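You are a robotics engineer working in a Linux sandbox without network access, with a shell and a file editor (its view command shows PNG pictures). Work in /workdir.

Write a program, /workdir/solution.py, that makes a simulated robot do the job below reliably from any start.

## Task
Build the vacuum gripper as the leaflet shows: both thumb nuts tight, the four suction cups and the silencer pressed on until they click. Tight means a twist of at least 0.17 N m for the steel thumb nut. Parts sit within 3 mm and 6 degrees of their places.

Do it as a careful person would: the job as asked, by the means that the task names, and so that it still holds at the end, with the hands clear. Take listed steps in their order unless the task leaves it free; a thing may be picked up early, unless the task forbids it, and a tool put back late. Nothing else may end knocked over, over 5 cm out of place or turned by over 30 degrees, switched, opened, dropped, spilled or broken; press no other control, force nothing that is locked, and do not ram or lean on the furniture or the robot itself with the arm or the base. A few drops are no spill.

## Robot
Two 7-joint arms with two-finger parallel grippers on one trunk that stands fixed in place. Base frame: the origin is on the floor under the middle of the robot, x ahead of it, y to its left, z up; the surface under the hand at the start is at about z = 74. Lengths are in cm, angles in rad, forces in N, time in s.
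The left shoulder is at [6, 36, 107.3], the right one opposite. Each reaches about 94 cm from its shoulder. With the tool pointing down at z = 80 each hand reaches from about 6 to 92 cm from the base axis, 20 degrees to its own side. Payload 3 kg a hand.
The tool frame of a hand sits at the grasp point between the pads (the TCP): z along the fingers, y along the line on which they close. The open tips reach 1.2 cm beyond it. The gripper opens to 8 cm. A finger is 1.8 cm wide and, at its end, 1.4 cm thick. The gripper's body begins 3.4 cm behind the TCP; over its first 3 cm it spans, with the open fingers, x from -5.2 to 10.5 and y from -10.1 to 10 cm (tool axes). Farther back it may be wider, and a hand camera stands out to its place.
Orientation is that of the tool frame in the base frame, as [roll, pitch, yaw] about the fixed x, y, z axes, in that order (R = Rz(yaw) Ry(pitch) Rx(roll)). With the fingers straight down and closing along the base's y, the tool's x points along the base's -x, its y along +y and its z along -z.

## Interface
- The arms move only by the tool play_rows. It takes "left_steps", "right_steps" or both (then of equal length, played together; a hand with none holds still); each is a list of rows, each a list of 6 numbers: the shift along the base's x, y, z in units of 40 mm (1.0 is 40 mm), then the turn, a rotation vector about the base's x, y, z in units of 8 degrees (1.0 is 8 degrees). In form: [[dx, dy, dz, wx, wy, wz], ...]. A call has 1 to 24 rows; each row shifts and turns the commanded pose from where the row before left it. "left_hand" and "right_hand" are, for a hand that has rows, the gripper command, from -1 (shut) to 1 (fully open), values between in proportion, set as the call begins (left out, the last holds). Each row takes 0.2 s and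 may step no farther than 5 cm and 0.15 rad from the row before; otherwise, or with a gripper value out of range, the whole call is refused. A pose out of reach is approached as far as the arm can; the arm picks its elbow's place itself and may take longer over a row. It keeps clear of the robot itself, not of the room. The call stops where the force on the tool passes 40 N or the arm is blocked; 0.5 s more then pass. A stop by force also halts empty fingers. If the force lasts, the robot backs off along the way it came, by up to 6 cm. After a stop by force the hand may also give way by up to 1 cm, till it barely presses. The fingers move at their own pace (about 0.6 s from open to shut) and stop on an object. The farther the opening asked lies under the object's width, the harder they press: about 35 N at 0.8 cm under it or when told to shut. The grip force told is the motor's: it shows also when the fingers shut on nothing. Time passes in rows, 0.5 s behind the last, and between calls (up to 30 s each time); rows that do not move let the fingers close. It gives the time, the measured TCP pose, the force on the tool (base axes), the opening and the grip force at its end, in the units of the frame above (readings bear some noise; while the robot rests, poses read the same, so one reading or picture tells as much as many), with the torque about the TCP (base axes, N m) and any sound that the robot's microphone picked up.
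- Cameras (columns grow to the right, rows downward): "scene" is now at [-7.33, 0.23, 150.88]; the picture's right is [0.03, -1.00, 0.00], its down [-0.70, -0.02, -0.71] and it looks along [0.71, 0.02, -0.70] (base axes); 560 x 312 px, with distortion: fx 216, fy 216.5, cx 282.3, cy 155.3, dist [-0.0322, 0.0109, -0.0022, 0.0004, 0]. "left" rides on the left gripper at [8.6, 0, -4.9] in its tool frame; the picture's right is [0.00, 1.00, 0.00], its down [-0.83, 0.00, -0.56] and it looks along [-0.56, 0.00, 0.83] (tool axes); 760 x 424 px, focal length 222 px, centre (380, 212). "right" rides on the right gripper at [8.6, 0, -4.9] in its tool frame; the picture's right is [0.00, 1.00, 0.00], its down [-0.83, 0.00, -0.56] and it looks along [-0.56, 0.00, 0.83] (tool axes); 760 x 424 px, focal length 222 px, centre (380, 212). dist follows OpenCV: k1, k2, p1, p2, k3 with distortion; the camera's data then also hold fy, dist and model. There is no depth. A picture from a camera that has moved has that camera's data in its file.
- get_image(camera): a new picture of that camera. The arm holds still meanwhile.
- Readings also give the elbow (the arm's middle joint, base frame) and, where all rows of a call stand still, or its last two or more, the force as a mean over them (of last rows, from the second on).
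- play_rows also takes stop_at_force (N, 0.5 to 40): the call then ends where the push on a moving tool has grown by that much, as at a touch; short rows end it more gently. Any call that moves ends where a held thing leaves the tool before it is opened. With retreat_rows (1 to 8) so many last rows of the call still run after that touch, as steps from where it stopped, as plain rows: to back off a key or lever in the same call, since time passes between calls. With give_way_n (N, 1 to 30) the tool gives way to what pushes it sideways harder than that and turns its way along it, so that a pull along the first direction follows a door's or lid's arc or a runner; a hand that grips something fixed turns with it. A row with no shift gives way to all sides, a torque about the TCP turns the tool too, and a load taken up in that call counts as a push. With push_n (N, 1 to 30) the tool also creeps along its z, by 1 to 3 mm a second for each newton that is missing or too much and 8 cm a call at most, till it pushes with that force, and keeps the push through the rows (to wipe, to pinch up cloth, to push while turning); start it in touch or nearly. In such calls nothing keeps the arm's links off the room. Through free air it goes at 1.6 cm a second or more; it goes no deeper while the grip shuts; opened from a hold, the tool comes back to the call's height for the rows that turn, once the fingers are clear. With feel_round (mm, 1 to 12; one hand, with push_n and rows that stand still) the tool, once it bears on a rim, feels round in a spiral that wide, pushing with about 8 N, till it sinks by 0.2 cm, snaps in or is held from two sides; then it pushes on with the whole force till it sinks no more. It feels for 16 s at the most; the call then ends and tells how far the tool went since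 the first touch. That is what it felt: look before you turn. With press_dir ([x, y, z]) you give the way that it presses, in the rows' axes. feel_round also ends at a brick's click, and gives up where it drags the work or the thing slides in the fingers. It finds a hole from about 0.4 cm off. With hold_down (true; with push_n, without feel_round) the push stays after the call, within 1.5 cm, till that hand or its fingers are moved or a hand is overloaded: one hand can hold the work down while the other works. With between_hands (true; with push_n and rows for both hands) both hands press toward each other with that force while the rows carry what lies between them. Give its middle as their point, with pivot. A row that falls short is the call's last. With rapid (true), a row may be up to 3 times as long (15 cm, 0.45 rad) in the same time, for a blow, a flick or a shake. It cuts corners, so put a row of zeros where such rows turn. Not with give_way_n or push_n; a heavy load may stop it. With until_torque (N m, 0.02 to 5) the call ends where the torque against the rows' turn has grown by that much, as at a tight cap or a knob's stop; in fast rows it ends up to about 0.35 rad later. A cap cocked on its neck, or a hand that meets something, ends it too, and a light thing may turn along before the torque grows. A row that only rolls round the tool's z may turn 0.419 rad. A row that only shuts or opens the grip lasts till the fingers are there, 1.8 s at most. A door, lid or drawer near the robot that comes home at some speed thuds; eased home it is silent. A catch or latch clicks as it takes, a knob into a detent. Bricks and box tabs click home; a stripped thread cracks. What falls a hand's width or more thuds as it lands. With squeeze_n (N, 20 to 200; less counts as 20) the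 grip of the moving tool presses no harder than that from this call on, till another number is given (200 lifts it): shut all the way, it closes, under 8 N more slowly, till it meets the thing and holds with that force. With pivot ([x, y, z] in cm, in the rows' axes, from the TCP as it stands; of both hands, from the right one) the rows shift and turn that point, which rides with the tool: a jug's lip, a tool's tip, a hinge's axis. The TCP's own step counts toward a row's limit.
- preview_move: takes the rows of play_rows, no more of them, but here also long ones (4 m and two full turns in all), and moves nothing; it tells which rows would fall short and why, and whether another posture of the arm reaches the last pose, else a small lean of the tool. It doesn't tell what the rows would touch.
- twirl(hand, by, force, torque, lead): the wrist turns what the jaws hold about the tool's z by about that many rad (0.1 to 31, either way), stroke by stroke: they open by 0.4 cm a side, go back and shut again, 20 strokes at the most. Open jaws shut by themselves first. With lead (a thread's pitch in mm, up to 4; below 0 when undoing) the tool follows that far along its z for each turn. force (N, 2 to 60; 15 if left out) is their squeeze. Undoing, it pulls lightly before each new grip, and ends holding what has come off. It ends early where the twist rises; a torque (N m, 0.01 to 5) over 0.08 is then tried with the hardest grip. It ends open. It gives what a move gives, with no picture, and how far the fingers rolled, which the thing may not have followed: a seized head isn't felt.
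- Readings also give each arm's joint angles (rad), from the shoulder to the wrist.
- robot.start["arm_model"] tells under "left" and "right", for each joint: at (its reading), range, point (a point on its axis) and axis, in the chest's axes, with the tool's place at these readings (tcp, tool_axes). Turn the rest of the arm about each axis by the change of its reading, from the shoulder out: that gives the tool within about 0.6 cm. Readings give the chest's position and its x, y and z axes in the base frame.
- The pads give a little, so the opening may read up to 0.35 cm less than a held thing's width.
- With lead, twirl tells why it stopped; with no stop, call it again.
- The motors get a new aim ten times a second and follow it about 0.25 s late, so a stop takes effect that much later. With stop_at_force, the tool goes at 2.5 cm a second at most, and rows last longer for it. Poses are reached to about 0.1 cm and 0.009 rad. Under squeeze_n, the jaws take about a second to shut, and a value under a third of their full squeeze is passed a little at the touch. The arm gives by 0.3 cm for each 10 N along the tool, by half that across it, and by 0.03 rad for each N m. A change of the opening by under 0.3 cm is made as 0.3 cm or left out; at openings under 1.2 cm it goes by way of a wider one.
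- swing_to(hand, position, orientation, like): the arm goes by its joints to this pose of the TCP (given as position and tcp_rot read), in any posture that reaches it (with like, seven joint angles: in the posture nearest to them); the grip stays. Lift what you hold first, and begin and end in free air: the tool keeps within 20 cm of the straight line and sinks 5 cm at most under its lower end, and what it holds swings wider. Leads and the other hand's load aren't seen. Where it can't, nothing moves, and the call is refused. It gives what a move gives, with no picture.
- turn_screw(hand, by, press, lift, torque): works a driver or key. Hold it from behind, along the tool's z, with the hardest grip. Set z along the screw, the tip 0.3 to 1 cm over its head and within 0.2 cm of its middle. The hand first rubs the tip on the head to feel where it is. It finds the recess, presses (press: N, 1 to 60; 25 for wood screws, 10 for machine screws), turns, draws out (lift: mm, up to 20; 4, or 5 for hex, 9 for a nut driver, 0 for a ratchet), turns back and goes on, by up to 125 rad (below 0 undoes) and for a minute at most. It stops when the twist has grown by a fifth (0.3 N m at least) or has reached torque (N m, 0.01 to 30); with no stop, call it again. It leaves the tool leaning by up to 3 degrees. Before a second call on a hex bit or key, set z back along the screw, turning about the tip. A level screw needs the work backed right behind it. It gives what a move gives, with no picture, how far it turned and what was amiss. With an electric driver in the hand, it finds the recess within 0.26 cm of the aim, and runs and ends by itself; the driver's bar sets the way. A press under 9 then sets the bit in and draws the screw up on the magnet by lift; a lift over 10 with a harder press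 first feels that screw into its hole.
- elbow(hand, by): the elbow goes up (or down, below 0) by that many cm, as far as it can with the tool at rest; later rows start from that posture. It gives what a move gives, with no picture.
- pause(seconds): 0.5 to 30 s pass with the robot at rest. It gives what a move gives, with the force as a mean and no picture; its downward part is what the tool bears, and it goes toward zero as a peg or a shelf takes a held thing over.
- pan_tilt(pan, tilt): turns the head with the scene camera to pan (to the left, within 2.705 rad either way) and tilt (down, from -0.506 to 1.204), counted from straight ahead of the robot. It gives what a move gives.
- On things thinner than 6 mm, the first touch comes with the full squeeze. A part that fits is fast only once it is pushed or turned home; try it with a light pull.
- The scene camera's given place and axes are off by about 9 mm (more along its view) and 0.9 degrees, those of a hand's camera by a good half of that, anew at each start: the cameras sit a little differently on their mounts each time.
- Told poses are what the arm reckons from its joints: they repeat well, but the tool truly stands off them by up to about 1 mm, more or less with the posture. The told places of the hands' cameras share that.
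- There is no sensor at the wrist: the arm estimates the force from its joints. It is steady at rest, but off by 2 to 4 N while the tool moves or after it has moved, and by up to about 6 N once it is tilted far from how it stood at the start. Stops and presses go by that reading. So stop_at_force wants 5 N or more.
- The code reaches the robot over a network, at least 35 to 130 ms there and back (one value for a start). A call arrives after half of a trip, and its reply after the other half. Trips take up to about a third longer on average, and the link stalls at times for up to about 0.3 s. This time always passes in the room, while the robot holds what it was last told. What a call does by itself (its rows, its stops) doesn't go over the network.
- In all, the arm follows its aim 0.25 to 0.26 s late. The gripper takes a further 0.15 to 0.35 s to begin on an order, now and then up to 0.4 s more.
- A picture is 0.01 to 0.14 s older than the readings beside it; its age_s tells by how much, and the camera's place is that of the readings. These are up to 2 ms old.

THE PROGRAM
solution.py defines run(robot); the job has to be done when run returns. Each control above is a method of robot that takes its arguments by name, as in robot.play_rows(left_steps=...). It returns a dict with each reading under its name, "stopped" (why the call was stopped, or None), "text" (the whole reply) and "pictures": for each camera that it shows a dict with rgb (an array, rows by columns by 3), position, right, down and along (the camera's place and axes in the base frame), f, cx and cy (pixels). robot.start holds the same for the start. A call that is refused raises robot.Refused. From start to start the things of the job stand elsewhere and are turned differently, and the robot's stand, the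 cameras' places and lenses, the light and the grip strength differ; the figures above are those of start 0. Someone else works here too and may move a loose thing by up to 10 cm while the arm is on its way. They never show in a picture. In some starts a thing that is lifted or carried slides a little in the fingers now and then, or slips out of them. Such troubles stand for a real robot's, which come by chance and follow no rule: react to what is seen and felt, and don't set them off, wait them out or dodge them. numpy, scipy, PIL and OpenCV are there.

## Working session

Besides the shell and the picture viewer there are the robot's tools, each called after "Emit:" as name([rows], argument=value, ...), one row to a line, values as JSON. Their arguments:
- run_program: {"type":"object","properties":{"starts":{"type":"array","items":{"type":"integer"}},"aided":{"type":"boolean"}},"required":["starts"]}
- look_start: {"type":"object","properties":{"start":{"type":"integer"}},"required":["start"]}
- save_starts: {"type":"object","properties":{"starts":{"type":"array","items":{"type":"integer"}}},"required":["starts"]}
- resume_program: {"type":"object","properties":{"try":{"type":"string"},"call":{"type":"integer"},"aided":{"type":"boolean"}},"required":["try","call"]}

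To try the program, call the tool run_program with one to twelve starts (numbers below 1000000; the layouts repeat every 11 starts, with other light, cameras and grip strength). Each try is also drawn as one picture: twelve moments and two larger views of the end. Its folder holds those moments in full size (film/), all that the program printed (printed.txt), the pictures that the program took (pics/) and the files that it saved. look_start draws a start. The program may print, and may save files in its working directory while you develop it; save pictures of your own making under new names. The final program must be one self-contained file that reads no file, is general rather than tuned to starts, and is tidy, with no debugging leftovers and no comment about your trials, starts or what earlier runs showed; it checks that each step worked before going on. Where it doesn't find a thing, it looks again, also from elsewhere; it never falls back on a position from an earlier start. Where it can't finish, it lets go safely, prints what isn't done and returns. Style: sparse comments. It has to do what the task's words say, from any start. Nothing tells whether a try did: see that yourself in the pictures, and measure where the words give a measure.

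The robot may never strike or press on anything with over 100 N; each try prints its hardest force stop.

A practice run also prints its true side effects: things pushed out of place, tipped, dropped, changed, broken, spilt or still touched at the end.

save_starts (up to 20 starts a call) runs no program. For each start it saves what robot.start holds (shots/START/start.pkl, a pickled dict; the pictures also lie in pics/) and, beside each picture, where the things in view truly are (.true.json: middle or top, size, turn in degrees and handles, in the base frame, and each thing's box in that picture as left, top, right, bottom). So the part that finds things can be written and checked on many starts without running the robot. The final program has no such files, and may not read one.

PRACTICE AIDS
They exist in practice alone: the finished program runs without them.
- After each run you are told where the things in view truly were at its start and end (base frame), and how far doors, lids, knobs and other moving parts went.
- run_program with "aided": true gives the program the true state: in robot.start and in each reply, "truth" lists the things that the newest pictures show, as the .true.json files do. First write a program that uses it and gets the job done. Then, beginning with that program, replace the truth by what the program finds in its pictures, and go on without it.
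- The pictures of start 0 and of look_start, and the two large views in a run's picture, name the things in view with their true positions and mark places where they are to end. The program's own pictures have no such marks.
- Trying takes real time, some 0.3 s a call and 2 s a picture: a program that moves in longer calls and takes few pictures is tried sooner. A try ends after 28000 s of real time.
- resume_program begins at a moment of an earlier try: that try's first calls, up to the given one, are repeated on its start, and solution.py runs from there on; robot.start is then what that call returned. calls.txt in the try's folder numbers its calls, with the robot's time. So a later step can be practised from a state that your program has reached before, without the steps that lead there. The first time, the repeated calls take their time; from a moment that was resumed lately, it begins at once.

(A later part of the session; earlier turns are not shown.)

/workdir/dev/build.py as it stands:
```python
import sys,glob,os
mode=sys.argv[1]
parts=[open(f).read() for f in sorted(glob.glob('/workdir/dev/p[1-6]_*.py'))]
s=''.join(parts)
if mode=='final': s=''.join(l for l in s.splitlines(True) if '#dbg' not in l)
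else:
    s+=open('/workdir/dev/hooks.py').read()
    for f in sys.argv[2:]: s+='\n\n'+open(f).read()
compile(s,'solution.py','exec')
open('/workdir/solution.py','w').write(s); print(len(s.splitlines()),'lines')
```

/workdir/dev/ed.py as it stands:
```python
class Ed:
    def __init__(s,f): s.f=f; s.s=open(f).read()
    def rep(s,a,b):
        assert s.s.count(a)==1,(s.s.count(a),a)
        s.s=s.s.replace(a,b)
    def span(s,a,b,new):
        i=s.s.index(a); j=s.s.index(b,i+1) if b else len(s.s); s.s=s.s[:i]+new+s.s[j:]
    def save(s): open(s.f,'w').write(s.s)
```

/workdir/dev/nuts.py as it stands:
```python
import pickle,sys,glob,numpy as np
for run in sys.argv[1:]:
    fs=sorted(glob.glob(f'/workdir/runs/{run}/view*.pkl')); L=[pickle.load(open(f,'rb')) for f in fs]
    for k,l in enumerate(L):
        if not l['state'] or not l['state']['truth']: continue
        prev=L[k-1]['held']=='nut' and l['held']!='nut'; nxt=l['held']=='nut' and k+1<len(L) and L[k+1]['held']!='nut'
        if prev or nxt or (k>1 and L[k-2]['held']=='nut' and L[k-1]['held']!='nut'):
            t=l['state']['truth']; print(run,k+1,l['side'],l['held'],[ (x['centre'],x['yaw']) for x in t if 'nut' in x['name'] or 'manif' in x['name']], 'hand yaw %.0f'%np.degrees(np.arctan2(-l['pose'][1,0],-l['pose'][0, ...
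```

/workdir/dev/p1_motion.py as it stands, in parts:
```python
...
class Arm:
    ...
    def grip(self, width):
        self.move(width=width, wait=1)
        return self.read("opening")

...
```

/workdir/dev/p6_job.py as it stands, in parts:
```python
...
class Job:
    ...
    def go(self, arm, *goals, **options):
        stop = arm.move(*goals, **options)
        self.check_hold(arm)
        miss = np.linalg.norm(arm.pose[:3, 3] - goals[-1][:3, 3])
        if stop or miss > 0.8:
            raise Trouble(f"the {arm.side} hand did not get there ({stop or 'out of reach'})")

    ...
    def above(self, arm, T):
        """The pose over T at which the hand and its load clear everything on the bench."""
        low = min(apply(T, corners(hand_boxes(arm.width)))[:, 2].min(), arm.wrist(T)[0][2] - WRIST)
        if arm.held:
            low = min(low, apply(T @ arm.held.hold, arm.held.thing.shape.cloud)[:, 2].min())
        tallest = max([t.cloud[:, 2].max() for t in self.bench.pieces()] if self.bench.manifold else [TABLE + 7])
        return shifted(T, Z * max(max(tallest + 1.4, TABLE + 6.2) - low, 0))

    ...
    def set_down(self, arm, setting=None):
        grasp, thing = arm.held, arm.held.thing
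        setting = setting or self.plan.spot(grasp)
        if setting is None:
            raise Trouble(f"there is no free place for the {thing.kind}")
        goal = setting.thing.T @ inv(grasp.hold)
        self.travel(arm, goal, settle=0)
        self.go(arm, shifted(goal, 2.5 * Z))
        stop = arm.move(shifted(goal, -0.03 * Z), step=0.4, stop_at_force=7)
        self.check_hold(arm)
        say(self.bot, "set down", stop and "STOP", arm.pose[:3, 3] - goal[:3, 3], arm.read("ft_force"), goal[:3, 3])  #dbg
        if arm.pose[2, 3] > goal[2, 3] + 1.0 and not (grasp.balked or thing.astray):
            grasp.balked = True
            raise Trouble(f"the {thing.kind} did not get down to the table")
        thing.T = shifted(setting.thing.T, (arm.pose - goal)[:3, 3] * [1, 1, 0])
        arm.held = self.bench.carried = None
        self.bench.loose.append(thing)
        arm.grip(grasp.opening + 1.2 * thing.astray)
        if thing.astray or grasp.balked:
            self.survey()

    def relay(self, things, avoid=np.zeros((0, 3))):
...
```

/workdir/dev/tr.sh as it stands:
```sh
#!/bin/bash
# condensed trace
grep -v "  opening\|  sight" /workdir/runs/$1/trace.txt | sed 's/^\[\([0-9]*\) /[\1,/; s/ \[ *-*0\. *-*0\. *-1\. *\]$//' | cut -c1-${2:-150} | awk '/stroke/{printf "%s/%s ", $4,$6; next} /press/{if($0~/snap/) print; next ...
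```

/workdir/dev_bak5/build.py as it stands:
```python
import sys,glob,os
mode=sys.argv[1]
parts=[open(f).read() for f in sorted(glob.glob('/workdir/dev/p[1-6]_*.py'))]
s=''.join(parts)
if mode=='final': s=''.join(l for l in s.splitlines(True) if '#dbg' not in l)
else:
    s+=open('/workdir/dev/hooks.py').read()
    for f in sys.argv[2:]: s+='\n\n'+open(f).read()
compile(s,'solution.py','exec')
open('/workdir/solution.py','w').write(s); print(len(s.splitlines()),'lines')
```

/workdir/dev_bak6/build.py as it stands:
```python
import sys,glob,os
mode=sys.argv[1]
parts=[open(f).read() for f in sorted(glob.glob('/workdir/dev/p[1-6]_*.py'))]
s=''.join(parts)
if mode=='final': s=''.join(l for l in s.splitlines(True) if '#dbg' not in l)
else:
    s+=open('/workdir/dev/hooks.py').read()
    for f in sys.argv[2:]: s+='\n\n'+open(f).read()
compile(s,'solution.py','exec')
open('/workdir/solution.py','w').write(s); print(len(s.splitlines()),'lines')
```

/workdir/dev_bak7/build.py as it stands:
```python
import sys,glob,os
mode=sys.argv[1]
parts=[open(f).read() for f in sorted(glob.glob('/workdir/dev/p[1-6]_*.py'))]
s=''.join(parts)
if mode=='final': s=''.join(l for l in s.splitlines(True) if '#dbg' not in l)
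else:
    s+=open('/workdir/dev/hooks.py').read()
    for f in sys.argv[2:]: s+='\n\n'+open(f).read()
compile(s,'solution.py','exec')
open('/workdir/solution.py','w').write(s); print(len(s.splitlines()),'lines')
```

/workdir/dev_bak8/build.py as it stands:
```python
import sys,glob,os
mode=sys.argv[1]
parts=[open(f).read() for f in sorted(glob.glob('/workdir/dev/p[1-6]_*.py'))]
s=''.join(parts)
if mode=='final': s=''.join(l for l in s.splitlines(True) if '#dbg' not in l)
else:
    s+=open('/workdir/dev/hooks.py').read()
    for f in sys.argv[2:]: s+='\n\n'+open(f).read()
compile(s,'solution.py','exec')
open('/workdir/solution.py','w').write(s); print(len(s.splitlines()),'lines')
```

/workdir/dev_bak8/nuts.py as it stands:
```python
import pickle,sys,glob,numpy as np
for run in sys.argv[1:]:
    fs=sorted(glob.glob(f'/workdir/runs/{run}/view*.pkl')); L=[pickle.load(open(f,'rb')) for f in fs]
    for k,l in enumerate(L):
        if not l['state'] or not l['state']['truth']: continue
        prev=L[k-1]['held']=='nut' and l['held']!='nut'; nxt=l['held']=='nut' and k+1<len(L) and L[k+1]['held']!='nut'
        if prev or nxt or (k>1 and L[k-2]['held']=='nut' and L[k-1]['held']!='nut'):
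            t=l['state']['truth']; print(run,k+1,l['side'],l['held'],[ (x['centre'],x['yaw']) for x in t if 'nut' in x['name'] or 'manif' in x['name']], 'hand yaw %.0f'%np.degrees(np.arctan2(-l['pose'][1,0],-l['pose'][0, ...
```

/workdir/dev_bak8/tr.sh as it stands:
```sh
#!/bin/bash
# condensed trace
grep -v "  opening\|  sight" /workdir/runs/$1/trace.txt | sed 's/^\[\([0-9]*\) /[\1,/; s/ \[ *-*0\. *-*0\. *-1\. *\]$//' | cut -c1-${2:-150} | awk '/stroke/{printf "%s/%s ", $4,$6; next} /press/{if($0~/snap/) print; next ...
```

```bash
cd /workdir/dev; python - <<'E'
from ed import Ed
e=Ed('p6_job.py')
e.rep("""        arm.grip(grasp.opening + 1.2 * thing.astray)
        if thing.astray or grasp.balked:
""","""        arm.grip(grasp.opening + 1.2 * thing.astray)
        self.go(arm, self.above(arm, arm.pose))
        if thing.astray or grasp.balked:
""")
e.save()
E
for s in 32 33 29 25 27 23 26; do echo "== $s"; bash tr.sh 026_start$s 130 | grep -a "TROUBLE\|leant\|felt\|pulled\|swing\|preview\|STOP\|hand over\|sits False\|sits True False\|haul\|lacking {'" | cut -c1-170 | sed 's/0.8[0-9]\/0.0.*5.9[0-9]\/0.0//' ; done; python nuts.py 026_start31 026_start32 026_start33 2>&1 | tail -20
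```

```text
== 32
[18,v12 t13] haul [-2  0  0] []
 [167,v52 t318]   felt twist -0.05 [0.13 0.26 0.22 0.26 0.4 ]
6.06/0.26 [170,v52 t324]   pulled up 0.18 [-1.5, 1.4, 3.6] 78.43
[174,v52 t330]   pulled up 0.11 [-1.3, 1.6, 1.5] 78.41
[197,v57 t369]   insert STOP [ 0.03  0.07 -0.02] [0.5, 1.0, -0.1]
 [231,v57 t456]   felt twist 0.01 [0.04 0.12 0.2  0.24 0.33 0.35]
6.07/0.24 [234,v57 t462]   pulled up 0.18 [-4.5, 1.5, 6.1] 78.5
[238,v57 t468]   pulled up 0.08 [-5.5, 3.2, 5.7] 78.38
[305,v71 t590]   insert STOP [ 0.07 -0.05  0.49] [-1.7, 1.2, 0.6]
[306,v71 t591]   leant [ 0.05 -0.04 -0.03] [-1.4, 0.5, 0.1]
[360,v79 t688] hand over [ 0.    0.71 -0.71] [ 0.   -0.71 -0.71] [-1.  0. -0.] [66.  6. 95.]
== 33
[112,v35 t202] set down STOP [ 0.04 -0.06  0.1 ] [-0.2, 0.4, 1.5] [68.8  26.59 75.79]
[136,v42 t243]   insert STOP [-0.05 -0.02  0.03] [-1.0, 0.7, 2.2]
 [172,v42 t329]   felt twist -0.02 [0.03 0.17 0.26 0.13 0.21 0.34 0.2  0.24]
6.09/0.24 [175,v42 t335]   pulled up 0.33 [-3.9, 1.0, 6.6] 78.47
[179,v42 t341]   pulled up 0.21 [-4.2, 0.6, 6.6] 78.45
[194,v46 t386]   insert STOP [-0.02 -0.01  0.78] [0.6, -1.8, 0.1]
[195,v46 t387]   leant [-0.02  0.    0.43] [-1.3, -2.0, -0.1]
 [232,v46 t476]   felt twist -0.04 [ 0.04  0.08  0.3   0.12 -0.06 -0.1   0.23  0.22]
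6.09/0.22 [235,v46 t482]   pulled up 0.26 [0.4, -2.6, 5.3] 78.44
[239,v46 t488]   pulled up 0.29 [0.7, -1.5, 5.6] 78.41
[254,v50 t521]   insert STOP [ 0.01 -0.03  0.02] [2.2, 0.0, 3.6]
[264,v52 t536] TROUBLE the cup is not where it was
[310,v69 t608] hand over [ 0. -1.  0.] [0. 1. 0.] [1. 0. 0.] [62.  0. 95.]
[378,v80 t726] hand over [ 0.   -0.71 -0.71] [-0.    0.71 -0.71] [1. 0. 0.] [62.  0. 95.]
[392,v83 t755]   insert STOP [-0.02  0.03  0.37] [1.9, 0.2, 1.5]
[393,v83 t756]   leant [-0.02  0.03  0.37] [-0.4, -1.1, 6.8]
[394,v83 t773]   felt [-0.36  0.18  0.  ] [7.9, 4.3, 5.4] 
== 29
[18,v12 t12] haul [-8  0  0] ['stem', 'stem']
[27,v13 t60] haul [-8  0  0] ['stem']
[36,v14 t82] haul [-8  0  0] []
[135,v48 t261] set down STOP [ 0.04 -0.04  0.02] [-0.2, -1.9, -0.7] [68.72 25.25 75.62]
 [192,v55 t390]   felt twist 0.06 [0.11 0.27 0.13 0.25 0.37]
6.05/0.25 [195,v55 t395]   pulled up 0.08 [0.5, -0.5, 4.7] 78.52
[199,v55 t402]   pulled up 0.03 [2.3, -3.5, -0.4] 78.47
[215,v59 t433]   insert STOP [-0.04  0.05  1.04] [0.3, -0.1, -0.9]
[216,v59 t434]   leant [-0.   -0.09  0.9 ] [-3.0, -4.6, 4.8]
[217,v59 t437]   felt [-0.06 -0.15  0.04] [-0.1, -0.8, 0.6] 
 [261,v59 t541]   felt twist 0.03 [ 0.02 -0.11  0.11 -0.07  0.12 -0.16  0.05 -0.04  0.1   0.16  0.2
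6.17/0.16 [270,v59 t553]   felt twist 0.02 [0.35 0.27 0.17 0.17 0.35]
6.25/0.27 [273,v59 t558]   pulled up 0.23 [2.3, -2.3, 1.0] 78.42
[277,v59 t564]   pulled up 0.23 [2.1, -1.3, 2.3] 78.41
[366,v75 t743] hand over [ 0. -1. -0.] [ 0.  1. -0.] [1. 0. 0.] [62.  0. 95.]
[378,v76 t764] set down STOP [-0.04 -0.    0.19] [2.5, -0.1, -1.2] [62.4 -2.4 76.4]
[405,v81 t807] hand over [ 0.   -0.71 -0.71] [ 0.    0.71 -0.71] [1. 0. 0.] [62.  0. 95.]
[421,v84 t836]   leant [-0.01  0.01  0.18] [-2.3, -1.7, 8.7]
[448,v97 t882] swing left [57.9  54.03 94.99] [-1.52  0.46  1.23  2.17 -0.57  0.89  0.06]
== 25
[18,v12 t12] haul [-8  0  0] ['bar']
[27,v13 t59] haul [-8  0  0] []
[104,v39 t209] swing left [58.06 54.08 95.04] [ 0.73  0.36 -1.1   2.17  0.44  0.85 -0.64]
 [202,v55 t407]   felt twist 0.05 [0.05 0.15 0.13 0.07 0.23 0.32 0.18 0.24]
6.09/0.23 [205,v55 t413]   pulled up 0.11 [-0.1, -2.2, 3.6] 78.45
[209,v55 t419]   pulled up 0.11 [-0.2, -1.0, 3.9] 78.4
[231,v60 t478]   insert STOP [0.01 0.02 0.85] [0.2, 0.7, -0.5]
[232,v60 t479]   leant [-0.02  0.03  0.45] [0.9, 0.9, -0.7]
[233,v60 t480]   insert STOP [-0.02  0.03  0.  ] [-0.4, 0.6, -0.9]
 [266,v60 t567]   felt twist 0.07 [0.31 0.33 0.11 0.14 0.3 ]
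6.06/0.3 [269,v60 t573]   pulled up 0.12 [0.6, 0.9, 3.9] 78.51
[273,v60 t580]   pulled up 0.26 [2.9, 3.7, 2.3] 78.37
[365,v79 t737] hand over [ 0.    0.71 -0.71] [ 0.   -0.71 -0.71] [-1.  0. -0.] [70.  6. 95.]
[379,v82 t762]   insert STOP [ 0.05 -0.04  0.44] [1.8, -0.5, 0.8]
[380,v82 t763]   leant [ 0.05 -0.04  0.43] [2.9, 0.0, 5.0]
[381,v82 t780]   felt [ 0.06 -0.08  0.02] [-3.5, 6.3, 11.2] 
== 27
[43,v23 t105]   insert STOP [ 0.01 -0.    0.59] [-0.7, -1.0, -1.0]
[44,v23 t106]   leant [0.   0.04 0.2 ] [1.3, 0.0, -1.2]
[146,v49 t272]   insert STOP [0.02 0.03 0.84] [-0.1, 0.3, -0.3]
[147,v49 t273]   leant [0.   0.02 0.44] [0.9, -0.5, 0.3]
[148,v49 t274]   insert STOP [0.   0.02 0.44] [-0.4, 0.1, -0.5]
[149,v49 t275]   leant [0.   0.01 0.09] [-0.2, -0.9, -1.6]
 [183,v49 t360]   felt twist -0.04 [0.04 0.01 0.13 0.27 0.24 0.24]
6.07/0.24 [186,v49 t366]   pulled up 0.4 [-2.7, -2.1, 2.9] 78.44
[190,v49 t372]   pulled up 0.27 [-3.2, -2.1, 2.9] 78.4
 [247,v54 t493]   felt twist -0.04 [-0.03  0.16  0.23  0.16  0.22  0.25]
6.07/0.22 [250,v54 t498]   pulled up 0.27 [2.0, -1.2, 3.6] 78.41
[254,v54 t504]   pulled up 0.31 [-0.4, -0.7, 4.3] 78.47
[364,v75 t679] hand over [ 0.   -0.71 -0.71] [ 0.    0.71 -0.71] [1. 0. 0.] [66.  0. 95.]
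[378,v78 t706]   insert STOP [-0.04 -0.04  0.36] [0.8, 0.2, -1.2]
[379,v78 t707]   leant [-0.03 -0.04  0.36] [-2.5, -0.9, 2.1]
[380,v78 t724]   felt [-0.62 -0.06  0.1 ] [9.1, -0.7, 5.5] 
== 23
[18,v12 t13] haul [-6  2  0] []
[56,v28 t124]   insert STOP [ 0.04 -0.01  0.55] [0.1, -0.2, 1.2]
[57,v28 t125]   leant [ 0.02 -0.01  0.21] [0.0, -2.1, 2.4]
 [178,v53 t357]   felt twist -0.05 [0.1  0.17 0.25 0.38 0.37]
6.05/0.25 [181,v53 t362]   pulled up 0.26 [1.8, 0.2, 5.4] 78.43
[185,v53 t369]   pulled up 0.33 [0.0, -0.8, 4.4] 78.41
[197,v55 t409] set down STOP [-0.04 -0.04  0.03] [0.9, -0.4, 2.6] [68.14 -8.31 75.75]
 [247,v58 t528]   felt twist -0.07 [0.1  0.12 0.15 0.22 0.16 0.07 0.24 0.38 0.28]
6.1/0.24 [250,v58 t534]   pulled up 0.01 [0.2, -0.5, 3.8] 78.44
[254,v58 t540]   pulled up 0.27 [-2.5, 0.3, 5.4] 78.44
[354,v78 t725] hand over [ 0.    0.71 -0.71] [ 0.   -0.71 -0.71] [-1.  0. -0.] [62.  6. 95.]
[370,v81 t752]   insert STOP [ 0.04 -0.02  0.35] [-0.4, -1.4, 2.1]
[371,v81 t753]   leant [ 0.05 -0.03  0.34] [-3.7, 0.3, 9.5]
== 26
[28,v15 t61]   insert STOP [-0.02 -0.    0.65] [-0.6, 1.9, 0.6]
[29,v15 t62]   leant [-0.02 -0.03  0.25] [-0.7, 2.0, 1.2]
[58,v23 t108]   insert STOP [0.02 0.04 0.  ] [0.4, -2.1, 4.1]
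[121,v40 t229]   insert STOP [ 0.04 -0.01 -0.05] [0.5, 1.2, 1.3]
 [158,v40 t320]   felt twist -0.09 [ 0.1   0.24  0.13  0.11 -0.05  0.14  0.09  0.37  0.39]
6.11/0.24 [161,v40 t326]   pulled up 0.28 [1.0, 1.6, 3.4] 78.41
[165,v40 t332]   pulled up 0.16 [3.6, 1.0, 2.7] 78.45
 [217,v44 t444]   felt twist -0.09 [0.16 0.11 0.33 0.19 0.2  0.12 0.14 0.24 0.29]
6.11/0.24 [220,v44 t449]   pulled up 0.17 [3.3, 1.3, 3.2] 78.5
[224,v44 t456]   pulled up 0.17 [-0.5, -2.9, 5.7] 78.45
[312,v63 t590] hand over [ 0.    0.71 -0.71] [ 0.   -0.71 -0.71] [-1.  0. -0.] [70.  0. 95.]
[326,v66 t616]   insert STOP [0.   0.   0.27] [3.2, 0.2, 2.1]
026_start31 103 right nut [([72.1, -13.4, 76.2], 177.0), ([75.2, -27.7, 74.7], 161.0), ([74.2, -10.7, 79.7], -45.0)] hand yaw -7
026_start31 104 right None [([72.0, -13.4, 76.2], 177.0), ([75.2, -27.7, 74.7], 161.0), ([74.0, -10.6, 77.5], -66.0)] hand yaw -24
026_start31 105 right None [([72.0, -13.4, 76.2], 177.0), ([75.2, -27.7, 74.7], 161.0), ([74.0, -10.6, 77.5], -66.0)] hand yaw 52
026_start31 107 right nut [([72.0, -13.4, 76.2], 177.0), ([73.5, -16.5, 79.7], -67.0), ([74.0, -10.6, 77.5], -66.0)] hand yaw -177
026_start31 108 right None [([71.9, -13.4, 76.2], 175.0), ([73.4, -16.4, 77.5], -92.0), ([73.9, -10.6, 77.5], -67.0)] hand yaw -29
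026_start31 109 right None [([71.9, -13.4, 76.2], 175.0), ([73.4, -16.4, 77.5], -92.0), ([73.9, -10.6, 77.5], -67.0)] hand yaw -48
026_start32 52 left nut [([76.9, 13.7, 76.2], -108.0), ([89.3, 10.3, 74.7], 111.0), ([80.1, 14.4, 79.7], 89.0)] hand yaw -103
026_start32 53 left None [([76.9, 13.7, 76.2], -108.0), ([89.3, 10.3, 74.7], 111.0), ([80.2, 14.5, 77.5], 74.0)] hand yaw -151
026_start32 54 left None [([76.9, 13.7, 76.2], -108.0), ([89.3, 10.3, 74.7], 111.0), ([80.2, 14.5, 77.5], 74.0)] hand yaw 178
026_start32 57 left nut [([76.9, 13.7, 76.2], -108.0), ([74.7, 16.2, 79.7], 63.0), ([80.2, 14.5, 77.5], 74.0)] hand yaw -107
026_start32 58 left None [([76.9, 13.9, 76.2], -111.0), ([74.8, 16.6, 77.5], 43.0), ([80.3, 14.6, 77.5], 71.0)] hand yaw -151
026_start32 59 left None [([76.9, 13.9, 76.2], -111.0), ([74.8, 16.6, 77.5], 43.0), ([80.3, 14.6, 77.5], 71.0)] hand yaw 49
026_start33 42 left nut [([73.6, 6.5, 76.2], -94.0), ([68.9, -14.6, 74.7], 30.0), ([76.6, 8.0, 79.7], -116.0)] hand yaw -100
026_start33 43 left None [([73.5, 6.6, 76.2], -96.0), ([68.9, -14.6, 74.7], 30.0), ([76.6, 8.1, 77.5], -140.0)] hand yaw -156
026_start33 44 right None [([73.5, 6.6, 76.2], -96.0), ([68.9, -14.6, 74.7], 30.0), ([76.6, 8.1, 77.5], -140.0)] hand yaw 19
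026_start33 46 right nut [([73.5, 6.6, 76.2], -96.0), ([70.9, 8.7, 79.7], 99.0), ([76.6, 8.1, 77.5], -140.0)] hand yaw 87
026_start33 47 right None [([73.4, 6.6, 76.2], -98.0), ([70.8, 8.8, 77.5], 70.0), ([76.5, 8.0, 77.5], -142.0)] hand yaw -10
026_start33 48 right None [([73.4, 6.6, 76.2], -98.0), ([70.8, 8.8, 77.5], 70.0), ([76.5, 8.0, 77.5], -142.0)] hand yaw 5
```

```bash
cd /workdir/dev; cat nuts.py; python nuts.py 026_start29 026_start25 026_start27 026_start23 026_start26 2>&1 | cut -c1-170; cat hooks.py; for s in 31 32 33 29 25 27 23 26; do grep -a "opening" ../runs/026_start$s/trace.txt | awk '{printf "%s ", $5}'; echo; done
```

```text
import pickle,sys,glob,numpy as np
for run in sys.argv[1:]:
    fs=sorted(glob.glob(f'/workdir/runs/{run}/view*.pkl')); L=[pickle.load(open(f,'rb')) for f in fs]
    for k,l in enumerate(L):
        if not l['state'] or not l['state']['truth']: continue
        prev=L[k-1]['held']=='nut' and l['held']!='nut'; nxt=l['held']=='nut' and k+1<len(L) and L[k+1]['held']!='nut'
        if prev or nxt or (k>1 and L[k-2]['held']=='nut' and L[k-1]['held']!='nut'):
            t=l['state']['truth']; print(run,k+1,l['side'],l['held'],[ (x['centre'],x['yaw']) for x in t if 'nut' in x['name'] or 'manif' in x['name']], 'hand yaw %.0f'%np.degrees(np.arctan2(-l['pose'][1,0],-l['pose'][0,0])))
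026_start29 55 left nut [([72.7, 7.6, 76.2], -80.0), ([75.3, 9.8, 79.7], 31.0), ([71.9, -34.1, 74.7], -79.0)] hand yaw -79
026_start29 56 left None [([72.6, 7.7, 76.2], -83.0), ([75.3, 9.9, 77.5], 2.0), ([71.9, -34.1, 74.7], -79.0)] hand yaw -155
026_start29 57 right None [([72.6, 7.7, 76.2], -83.0), ([75.3, 9.9, 77.5], 2.0), ([71.9, -34.1, 74.7], -79.0)] hand yaw 2
026_start29 59 right nut [([72.6, 7.7, 76.2], -83.0), ([75.3, 9.9, 77.5], 2.0), ([69.6, 9.4, 79.7], 18.0)] hand yaw 99
026_start29 60 right None [([72.5, 7.5, 76.2], -84.0), ([75.2, 9.6, 77.5], 0.0), ([69.4, 9.0, 77.5], -39.0)] hand yaw -9
026_start29 61 right None [([72.5, 7.5, 76.2], -84.0), ([75.2, 9.6, 77.5], 0.0), ([69.4, 9.0, 77.5], -39.0)] hand yaw 24
026_start25 55 right nut [([65.8, -0.4, 76.2], -21.0), ([86.3, -37.7, 74.7], 17.0), ([65.2, 3.0, 79.7], -99.0)] hand yaw 161
026_start25 56 right None [([65.8, -0.4, 76.2], -21.0), ([86.3, -37.7, 74.7], 17.0), ([65.1, 2.9, 77.5], -124.0)] hand yaw -11
026_start25 57 right None [([65.8, -0.4, 76.2], -21.0), ([86.3, -37.7, 74.7], 17.0), ([65.1, 2.9, 77.5], -124.0)] hand yaw 134
026_start25 60 right nut [([65.8, -0.4, 76.2], -21.0), ([63.2, -2.6, 79.7], 10.0), ([65.1, 2.9, 77.5], -124.0)] hand yaw -16
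026_start25 61 right None [([65.8, -0.5, 76.2], -27.0), ([62.8, -2.3, 77.5], -22.0), ([65.5, 2.9, 77.5], -130.0)] hand yaw -15
026_start25 62 right None [([65.8, -0.5, 76.2], -27.0), ([62.8, -2.3, 77.5], -22.0), ([65.5, 2.9, 77.5], -130.0)] hand yaw 66
026_start27 49 right nut [([79.2, -20.9, 76.2], -66.0), ([89.5, -39.4, 74.7], -17.0), ([81.1, -18.1, 79.7], -52.0)] hand yaw -60
026_start27 50 right None [([79.2, -20.9, 76.2], -66.0), ([89.5, -39.4, 74.7], -17.0), ([81.1, -18.1, 77.5], -74.0)] hand yaw -31
026_start27 51 right None [([79.2, -20.9, 76.2], -66.0), ([89.5, -39.4, 74.7], -17.0), ([81.1, -18.1, 77.5], -74.0)] hand yaw 178
026_start27 54 right nut [([79.2, -20.9, 76.2], -66.0), ([75.9, -20.4, 79.7], 67.0), ([81.1, -18.1, 77.5], -74.0)] hand yaw 109
026_start27 55 right None [([79.1, -20.9, 76.2], -67.0), ([75.8, -20.4, 77.5], 45.0), ([81.1, -18.1, 77.5], -75.0)] hand yaw -32
026_start27 56 right None [([79.1, -20.9, 76.2], -67.0), ([75.8, -20.4, 77.5], 45.0), ([81.1, -18.1, 77.5], -75.0)] hand yaw 28
026_start23 53 left nut [([74.5, 8.7, 76.2], -90.0), ([71.5, 10.5, 79.8], 157.0), ([89.3, -20.3, 74.7], 95.0)] hand yaw -82
026_start23 54 left None [([74.3, 8.8, 76.2], -92.0), ([71.5, 10.7, 77.5], 133.0), ([89.3, -20.3, 74.7], 95.0)] hand yaw -156
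026_start23 55 right None [([74.3, 8.8, 76.2], -92.0), ([71.5, 10.7, 77.5], 133.0), ([89.3, -20.3, 74.7], 95.0)] hand yaw 176
026_start23 58 left nut [([74.3, 8.8, 76.2], -92.0), ([71.5, 10.7, 77.5], 133.0), ([77.2, 10.5, 79.8], 21.0)] hand yaw -97
026_start23 59 left None [([74.3, 9.0, 76.2], -91.0), ([71.5, 10.8, 77.5], 134.0), ([77.3, 10.7, 77.5], -1.0)] hand yaw -154
026_start23 60 left None [([74.3, 9.0, 76.2], -91.0), ([71.5, 10.8, 77.5], 134.0), ([77.3, 10.7, 77.5], -1.0)] hand yaw -104
026_start26 40 right nut [([61.5, -4.2, 76.2], -94.0), ([59.9, -25.6, 74.7], -89.0), ([58.8, -2.2, 79.7], -83.0)] hand yaw 88
026_start26 41 right None [([61.6, -4.2, 76.2], -93.0), ([59.9, -25.6, 74.7], -89.0), ([58.8, -2.2, 77.5], -103.0)] hand yaw -12
026_start26 42 right None [([61.6, -4.2, 76.2], -93.0), ([59.9, -25.6, 74.7], -89.0), ([58.8, -2.2, 77.5], -103.0)] hand yaw 11
026_start26 44 right nut [([61.6, -4.2, 76.2], -93.0), ([64.5, -2.6, 79.8], -18.0), ([58.8, -2.2, 77.5], -103.0)] hand yaw 82
026_start26 45 right None [([61.5, -4.2, 76.2], -94.0), ([64.5, -2.6, 77.5], -39.0), ([58.7, -2.2, 77.5], -103.0)] hand yaw -15
026_start26 46 right None [([61.5, -4.2, 76.2], -94.0), ([64.5, -2.6, 77.5], -39.0), ([58.7, -2.2, 77.5], -103.0)] hand yaw -2


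import pickle, time
LOG = []
JOBS = []


def STATE():
    if not JOBS or JOBS[0].bench.manifold is None: return None
    b = JOBS[0].bench
    return dict(manifold=b.manifold.T, loose=[(t.kind, t.T) for t in b.loose], slots=[(s.filled, s.fast) for s in b.slots], truth=JOBS[0].bot.reading.get('truth'))


T0 = time.time()


def keep(view, picture, arm):
    LOG.append(dict(side=arm.side, pic=picture, pose=arm.pose, opening=arm.read("opening"), error=arm.camera.error.copy(),
                    table=arm.camera.table, clock=arm.bot.reading["clock"], call=arm.bot.calls, held=arm.held and arm.held.thing.kind,
                    hold=arm.held and arm.held.hold.copy(), state=STATE()))
    pickle.dump(LOG[-1], open(f"view{len(LOG):03d}.pkl", "wb"))
    arm.bot.calls += 1


def noted(bot):
    bot.calls += 1
    r = bot.reading
    keys = ("position", "joint angles", "elbow", "ft_force", "ft_torque", "opening")
    pickle.dump(dict(call=bot.calls, clock=r["clock"], real=time.time() - T0, text=r["text"], **{f"{s}_{k}": r.get(f"{s}_{k}") for s in SIDES for k in keys + ("tcp_rot",)}), open("calls.pkl", "ab"))
    odd = [line for line in r["text"].split("\n") if any(w in line for w in ("short", "heard", "blocked", "left the", "clear of"))]
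    if odd: say(bot, "  text", " | ".join(odd)[:330])


Bot.calls = 0


def say(bot, *a):
    with np.printoptions(precision=2, suppress=True, linewidth=200):
        print(f"[{bot.calls} v{len(LOG)} t{bot.reading['clock']:.0f}]", *[round(float(x), 2) if isinstance(x, (float, np.floating)) else x for x in a], file=open("trace.txt", "a"))


def show(job):
    JOBS[:] = [job]
    b = job.bench
    say(job.bot, "survey", b.manifold and b.manifold.T[:2, 3], b.manifold and np.degrees(heading(b.manifold.T[:, 0])), b.manifold and b.manifold.support, "lacking", b.lacking(),
        " ".join(f"{t.kind[:3]}{t.middle[:2].round(1).tolist()}{'' if t.upright else 'L'}{'!' * t.astray}:{t.support:.2f}" for t in b.loose))
2.16 2.4 1.52 1.98 2.12 0.52 1.2 1.16 1.18 1.2 1.16 2.16 2.16 2.38 2.36 1.6 1.6 1.44 0.9 1.3 1.54 1.52 1.58 0.46 1.38 
0.52 1.18 1.2 1.16 1.18 2.16 2.16 2.38 2.38 2.36 1.44 1.48 1.56 1.6 1.6 1.56 1.6 1.36 0.48 1.4 
1.19 1.16 1.06 1.16 1.16 1.19 2.15 2.11 2.15 2.34 2.34 1.39 1.55 0.89 1.32 1.55 1.55 1.58 0.46 1.39 
1.16 1.19 0.53 1.16 1.19 1.16 1.19 2.15 2.15 2.15 2.38 2.38 1.49 1.55 1.55 1.55 1.35 0.89 1.32 1.55 0.43 1.39 
2.17 0.53 1.18 1.18 1.08 1.21 1.18 1.21 2.17 2.17 2.36 2.39 2.39 1.55 1.55 1.52 1.4 1.52 0.47 1.36 
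1.19 1.17 1.15 1.19 1.19 1.19 2.16 2.16 2.38 2.36 2.36 1.55 1.57 1.44 1.55 1.58 1.57 1.37 0.47 1.39 
0.55 1.2 1.2 1.18 1.18 1.2 2.17 2.17 2.4 2.38 2.4 1.6 1.57 1.6 1.45 1.6 3.2 0.45 1.4 
1.17 1.2 1.17 1.14 1.2 2.16 2.16 2.39 2.37 1.59 1.53 1.59 1.56 1.35 0.47 1.38 
```

```bash
cd /workdir/dev; python build.py final; cd ..; wc -l solution.py; grep -n "dbg\|say(\|truth\|pickle\|open(" solution.py; python -m pyflakes solution.py 2>&1 | head; awk 'length>120' solution.py | wc -l; grep -n "#" solution.py; python -c "import solution"
```

```text
1804 lines
1804 solution.py
python3.13: No module named pyflakes
0
26:# ---------------------------------------------------------------- geometry
90:# ---------------------------------------------------------------- arms
266:# ---------------------------------------------------------------- shapes
458:# ---------------------------------------------------------------- pictures
670:# ---------------------------------------------------------------- finding things
678:# How far above its seat a part stops sliding and has to be screwed or pressed.
1113:# ---------------------------------------------------------------- planning
1115:# Height of the pads' middle on a part's axis, and its width there. An end grip leaves room for a second hand.
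1372:# ---------------------------------------------------------------- the job
1374:# Tool place (for the left hand), yaw and pitch of each picture; the second round is for what the first misses.
1393:    # ---- moving about
1457:    # ---- taking and leaving
1562:    # ---- mounting
1711:    # ---- the order of the work
```

Emit:
run_program(starts=[1003,1007,1009,1010])

```text
start 1003: the program ran to its end; ended at 881 s after 430 calls; force stops 0; side effects: none; picture: runs/027_start1003/film.png
truly, at the start (base frame, cm): gripper manifold middle [87.0, -5.5, 76.2], turned -92.0 degrees; brass cup stem middle [73.5, -8.4, 76.1], turned 64.0 degrees; brass cup stem middle [77.2, 3.9, 76.1], turned 66.0 degrees; brass cup stem middle [80.9, 19.1, 76.1], turned 84.0 degrees; brass cup stem middle [60.7, 1.6, 76.1], turned -71.0 degrees; clamp bar middle [73.8, -0.5, 74.5], turned -4.0 degrees; clamp bar middle [69.9, 18.2, 74.5], turned -172.0 degrees; suction cup middle [72.2, -13.2, 75.1], turned 162.0 degrees; suction cup middle [86.4, -16.7, 75.1], turned -76.0 degrees; suction cup middle [76.3, -45.3, 75.1], turned -94.0 degrees; suction cup middle [58.9, -42.8, 75.1], turned -11.0 degrees; steel thumb nut middle [57.7, -27.0, 74.7], turned 94.0 degrees; steel thumb nut middle [71.8, -45.6, 74.7], turned -14.0 degrees; silencer cartridge middle [64.0, 6.7, 74.7], turned 159.0 degrees; silencer block middle [67.0, -22.0, 74.9], turned -90.0 degrees; cup board middle [80.5, -29.0, 74.7], turned -90.0 degrees
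truly, at the end (base frame, cm): gripper manifold middle [69.2, -1.5, 76.2], turned -84.0 degrees; brass cup stem middle [66.6, -4.6, 77.1], turned 69.0 degrees; brass cup stem middle [65.5, 4.5, 77.1], turned 64.0 degrees; brass cup stem middle [71.3, 5.2, 77.1], turned 72.0 degrees; brass cup stem middle [72.3, -4.0, 77.1], turned -77.0 degrees; clamp bar middle [71.9, 0.7, 76.3], turned -84.0 degrees; clamp bar middle [66.1, 0.0, 76.3], turned 97.0 degrees; suction cup middle [65.5, 4.5, 79.5], turned 178.0 degrees; suction cup middle [72.3, -4.0, 79.5], turned -84.0 degrees; suction cup middle [66.6, -4.6, 79.5], turned -25.0 degrees; suction cup middle [71.3, 5.2, 79.5], turned 50.0 degrees; steel thumb nut middle [66.1, 0.0, 77.5], turned 137.0 degrees; steel thumb nut middle [71.9, 0.6, 77.5], turned 60.0 degrees; silencer cartridge middle [69.9, -7.9, 76.3], turned 7.0 degrees; silencer block middle [67.0, -22.0, 74.9], turned -90.0 degrees; cup board middle [80.5, -29.0, 74.7], turned -90.0 degrees
Thumb nut: tight, it held a twist of 0.23 N m
Thumb nut: tight, it held a twist of 0.22 N m

start 1007: the program ran to its end; ended at 774 s after 409 calls; force stops 0; side effects: none; picture: runs/027_start1007/film.png
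truly, at the start (base frame, cm): gripper manifold middle [69.7, 9.9, 76.2], turned 156.0 degrees; brass cup stem middle [66.2, 40.2, 76.1], turned -28.0 degrees; brass cup stem middle [65.7, 28.5, 76.1], turned -175.0 degrees; brass cup stem middle [57.0, 14.9, 76.1], turned 126.0 degrees; brass cup stem middle [71.3, 27.2, 76.1], turned -14.0 degrees; clamp bar middle [57.4, 28.1, 74.5], turned -92.0 degrees; clamp bar middle [66.6, 22.7, 74.5], turned -177.0 degrees; suction cup middle [82.2, 18.0, 75.1], turned 167.0 degrees; suction cup middle [69.5, -17.8, 74.9], turned -75.0 degrees; suction cup middle [84.4, 5.9, 75.1], turned 145.0 degrees; suction cup middle [89.2, 20.1, 75.1], turned 165.0 degrees; steel thumb nut middle [89.0, 11.7, 74.7], turned -140.0 degrees; steel thumb nut middle [60.6, -19.1, 74.7], turned -16.0 degrees; silencer cartridge middle [77.4, 22.7, 74.7], turned -15.0 degrees; silencer block middle [67.0, -2.0, 74.9], turned -90.0 degrees; cup board middle [78.1, -14.1, 74.7], turned -118.0 degrees
truly, at the end (base frame, cm): gripper manifold middle [69.4, 10.0, 76.2], turned 154.0 degrees; brass cup stem middle [68.2, 13.9, 77.1], turned -53.0 degrees; brass cup stem middle [73.9, 4.6, 77.1], turned 164.0 degrees; brass cup stem middle [65.6, 8.6, 77.1], turned 114.0 degrees; brass cup stem middle [76.4, 9.8, 77.1], turned -27.0 degrees; clamp bar middle [72.3, 11.8, 76.3], turned -26.0 degrees; clamp bar middle [69.8, 6.5, 76.3], turned 154.0 degrees; suction cup middle [76.4, 9.8, 79.5], turned 155.0 degrees; suction cup middle [65.6, 8.6, 79.5], turned -88.0 degrees; suction cup middle [73.9, 4.6, 79.5], turned 108.0 degrees; suction cup middle [68.2, 13.9, 79.5], turned -171.0 degrees; steel thumb nut middle [69.8, 6.6, 77.5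], turned -170.0 degrees; steel thumb nut middle [72.3, 11.8, 77.5], turned -17.0 degrees; silencer cartridge middle [63.7, 12.8, 76.3], turned 65.0 degrees; stem block middle [82.0, 31.0, 74.7], turned -90.0 degrees
Thumb nut: tight, it held a twist of 0.24 N m
Thumb nut: tight, it held a twist of 0.30 N m

start 1009: the program ran to its end; ended at 816 s after 399 calls; force stops 0; side effects: none; picture: runs/027_start1009/film.png
truly, at the start (base frame, cm): gripper manifold middle [69.9, 1.0, 76.2], turned 9.0 degrees; brass cup stem middle [61.4, 13.1, 76.1], turned 52.0 degrees; brass cup stem middle [57.3, 6.2, 76.1], turned 138.0 degrees; brass cup stem middle [78.3, 11.3, 76.1], turned 83.0 degrees; brass cup stem middle [70.8, 25.9, 76.1], turned -37.0 degrees; clamp bar middle [63.3, 25.1, 74.5], turned 109.0 degrees; clamp bar middle [84.7, 33.6, 74.5], turned 143.0 degrees; suction cup middle [82.9, 12.2, 75.1], turned 8.0 degrees; suction cup middle [66.0, -30.6, 75.1], turned 27.0 degrees; suction cup middle [68.7, -22.1, 75.0], turned -83.0 degrees; suction cup middle [71.2, 11.4, 75.1], turned 114.0 degrees; steel thumb nut middle [78.9, -11.5, 74.7], turned -108.0 degrees; steel thumb nut middle [65.7, -22.4, 74.7], turned -1.0 degrees; silencer cartridge middle [86.7, 10.5, 74.7], turned 2.0 degrees; silencer block middle [67.0, -12.0, 74.9], turned -90.0 degrees; cup board middle [76.3, -22.0, 74.7], turned -90.0 degrees
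truly, at the end (base frame, cm): gripper manifold middle [69.9, 0.9, 76.2], turned 7.0 degrees; brass cup stem middle [72.2, 4.1, 77.1], turned 47.0 degrees; brass cup stem middle [63.2, 3.0, 77.1], turned 127.0 degrees; brass cup stem middle [73.0, -1.6, 77.1], turned 72.0 degrees; brass cup stem middle [63.9, -2.7, 77.1], turned -60.0 degrees; clamp bar middle [68.5, -2.2, 76.3], turned 7.0 degrees; clamp bar middle [67.7, 3.6, 76.3], turned -173.0 degrees; suction cup middle [63.9, -2.7, 79.5], turned -6.0 degrees; suction cup middle [73.0, -1.6, 79.5], turned 50.0 degrees; suction cup middle [72.2, 4.1, 79.5], turned 50.0 degrees; suction cup middle [63.2, 3.0, 79.5], turned 104.0 degrees; steel thumb nut middle [68.5, -2.2, 77.5], turned -179.0 degrees; steel thumb nut middle [67.7, 3.6, 77.5], turned -25.0 degrees; silencer cartridge middle [76.2, 1.7, 76.3], turned -172.0 degrees; cup board middle [76.3, -22.0, 74.7], turned -90.0 degrees
Thumb nut: tight, it held a twist of 0.26 N m
Thumb nut: tight, it held a twist of 0.22 N m

start 1010: the program ran to its end; ended at 791 s after 411 calls; force stops 0; side effects: none; picture: runs/027_start1010/film.png
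truly, at the start (base frame, cm): gripper manifold middle [81.8, -11.4, 76.2], turned 178.0 degrees; brass cup stem middle [63.7, -8.2, 76.1], turned 17.0 degrees; brass cup stem middle [70.8, -24.2, 76.1], turned 175.0 degrees; brass cup stem middle [83.0, 10.7, 76.1], turned -102.0 degrees; brass cup stem middle [66.0, -2.5, 76.1], turned 173.0 degrees; clamp bar middle [64.7, -17.9, 74.5], turned 81.0 degrees; clamp bar middle [64.2, 1.3, 74.5], turned -2.0 degrees; suction cup middle [61.4, -34.7, 75.1], turned 109.0 degrees; suction cup middle [63.0, -39.4, 75.1], turned 114.0 degrees; suction cup middle [70.2, -10.9, 75.1], turned 0.0 degrees; suction cup middle [86.3, -21.7, 75.1], turned 160.0 degrees; steel thumb nut middle [75.2, -27.7, 74.7], turned 161.0 degrees; steel thumb nut middle [71.4, -20.0, 74.7], turned 33.0 degrees; silencer cartridge middle [81.0, -52.6, 74.7], turned -119.0 degrees; silencer block middle [67.0, -32.0, 74.9], turned -90.0 degrees; cup board middle [80.5, -39.0, 74.7], turned -90.0 degrees
truly, at the end (base frame, cm): gripper manifold middle [73.4, -13.2, 76.2], turned 152.0 degrees; brass cup stem middle [72.3, -9.4, 77.1], turned 5.0 degrees; brass cup stem middle [69.6, -14.5, 77.1], turned 178.0 degrees; brass cup stem middle [80.4, -13.7, 77.1], turned -147.0 degrees; brass cup stem middle [77.7, -18.8, 77.1], turned 156.0 degrees; clamp bar middle [76.4, -11.5, 76.3], turned 153.0 degrees; clamp bar middle [73.7, -16.7, 76.3], turned -28.0 degrees; suction cup middle [77.7, -18.8, 79.5], turned 119.0 degrees; suction cup middle [69.6, -14.5, 79.5], turned 135.0 degrees; suction cup middle [80.4, -13.7, 79.5], turned -18.0 degrees; suction cup middle [72.3, -9.4, 79.5], turned 159.0 degrees; steel thumb nut middle [73.6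, -16.6, 77.5], turned 80.0 degrees; steel thumb nut middle [76.4, -11.5, 77.5], turned 102.0 degrees; silencer cartridge middle [67.7, -10.2, 76.3], turned 154.0 degrees; silencer block middle [67.0, -32.0, 74.9], turned -90.0 degrees; cup board middle [80.5, -39.0, 74.7], turned -90.0 degrees
Thumb nut: tight, it held a twist of 0.24 N m
Thumb nut: tight, it held a twist of 0.22 N m
```

View /workdir/runs/027_start1003/film.png

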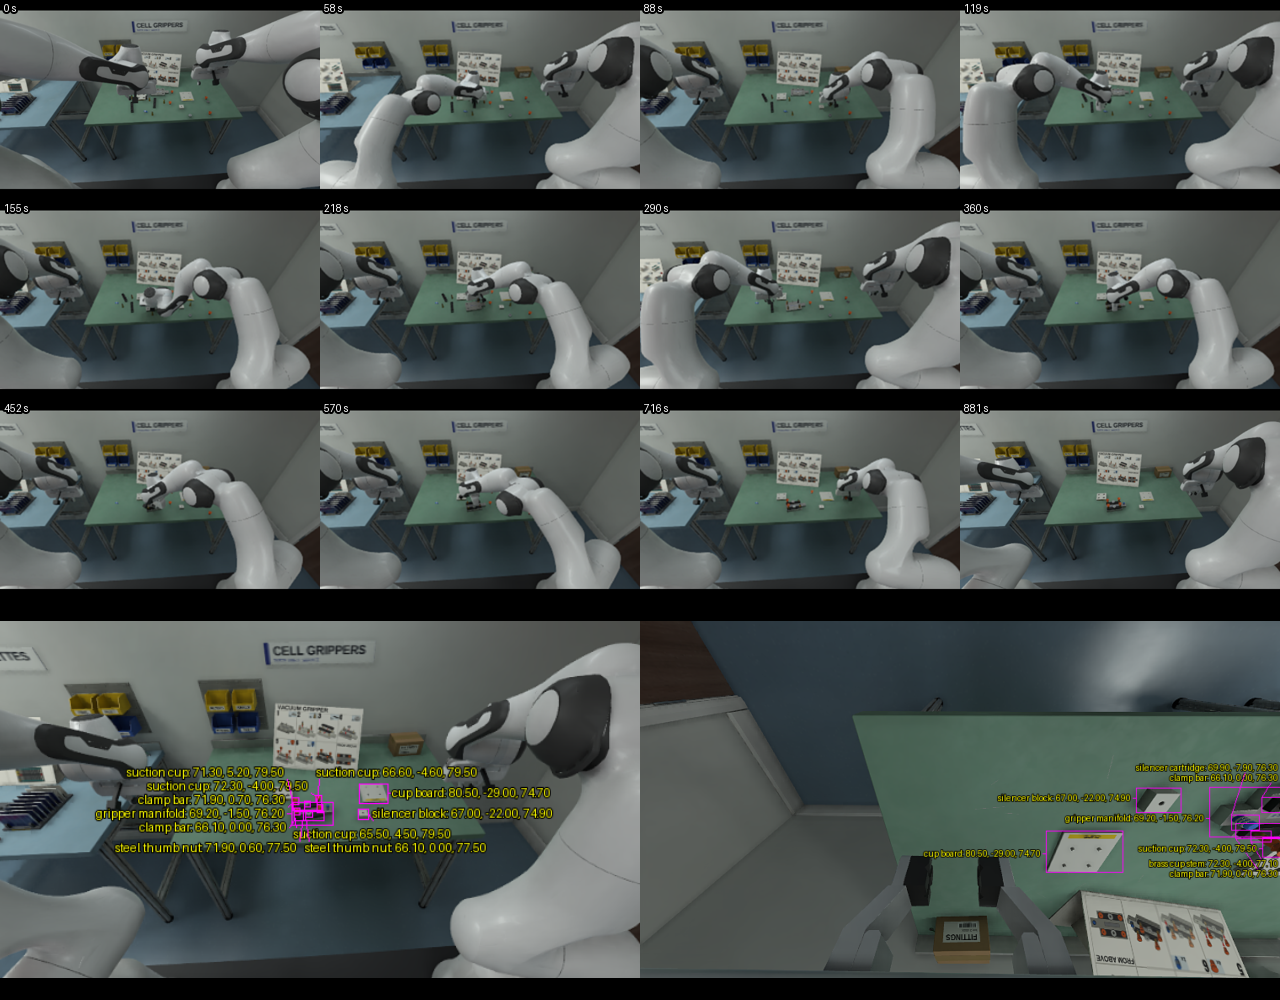

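```bash
cd /workdir; cp solution.py solution_final_027.py; for s in 1003 1007 1009 1010; do cat runs/027_start$s/printed.txt; done; ls runs/027_start1003 runs/027_start1003/film
```

```text
Thumb nut: tight, it held a twist of 0.23 N m
Thumb nut: tight, it held a twist of 0.22 N m
Thumb nut: tight, it held a twist of 0.24 N m
Thumb nut: tight, it held a twist of 0.30 N m
Thumb nut: tight, it held a twist of 0.26 N m
Thumb nut: tight, it held a twist of 0.22 N m
Thumb nut: tight, it held a twist of 0.24 N m
Thumb nut: tight, it held a twist of 0.22 N m
runs/027_start1003:
calls.txt
film
film.png
pics
printed.txt
solution.py

runs/027_start1003/film:
00_0s.png
01_58s.png
02_88s.png
03_119s.png
04_155s.png
05_218s.png
06_290s.png
07_360s.png
08_452s.png
09_570s.png
10_716s.png
11_881s.png
```

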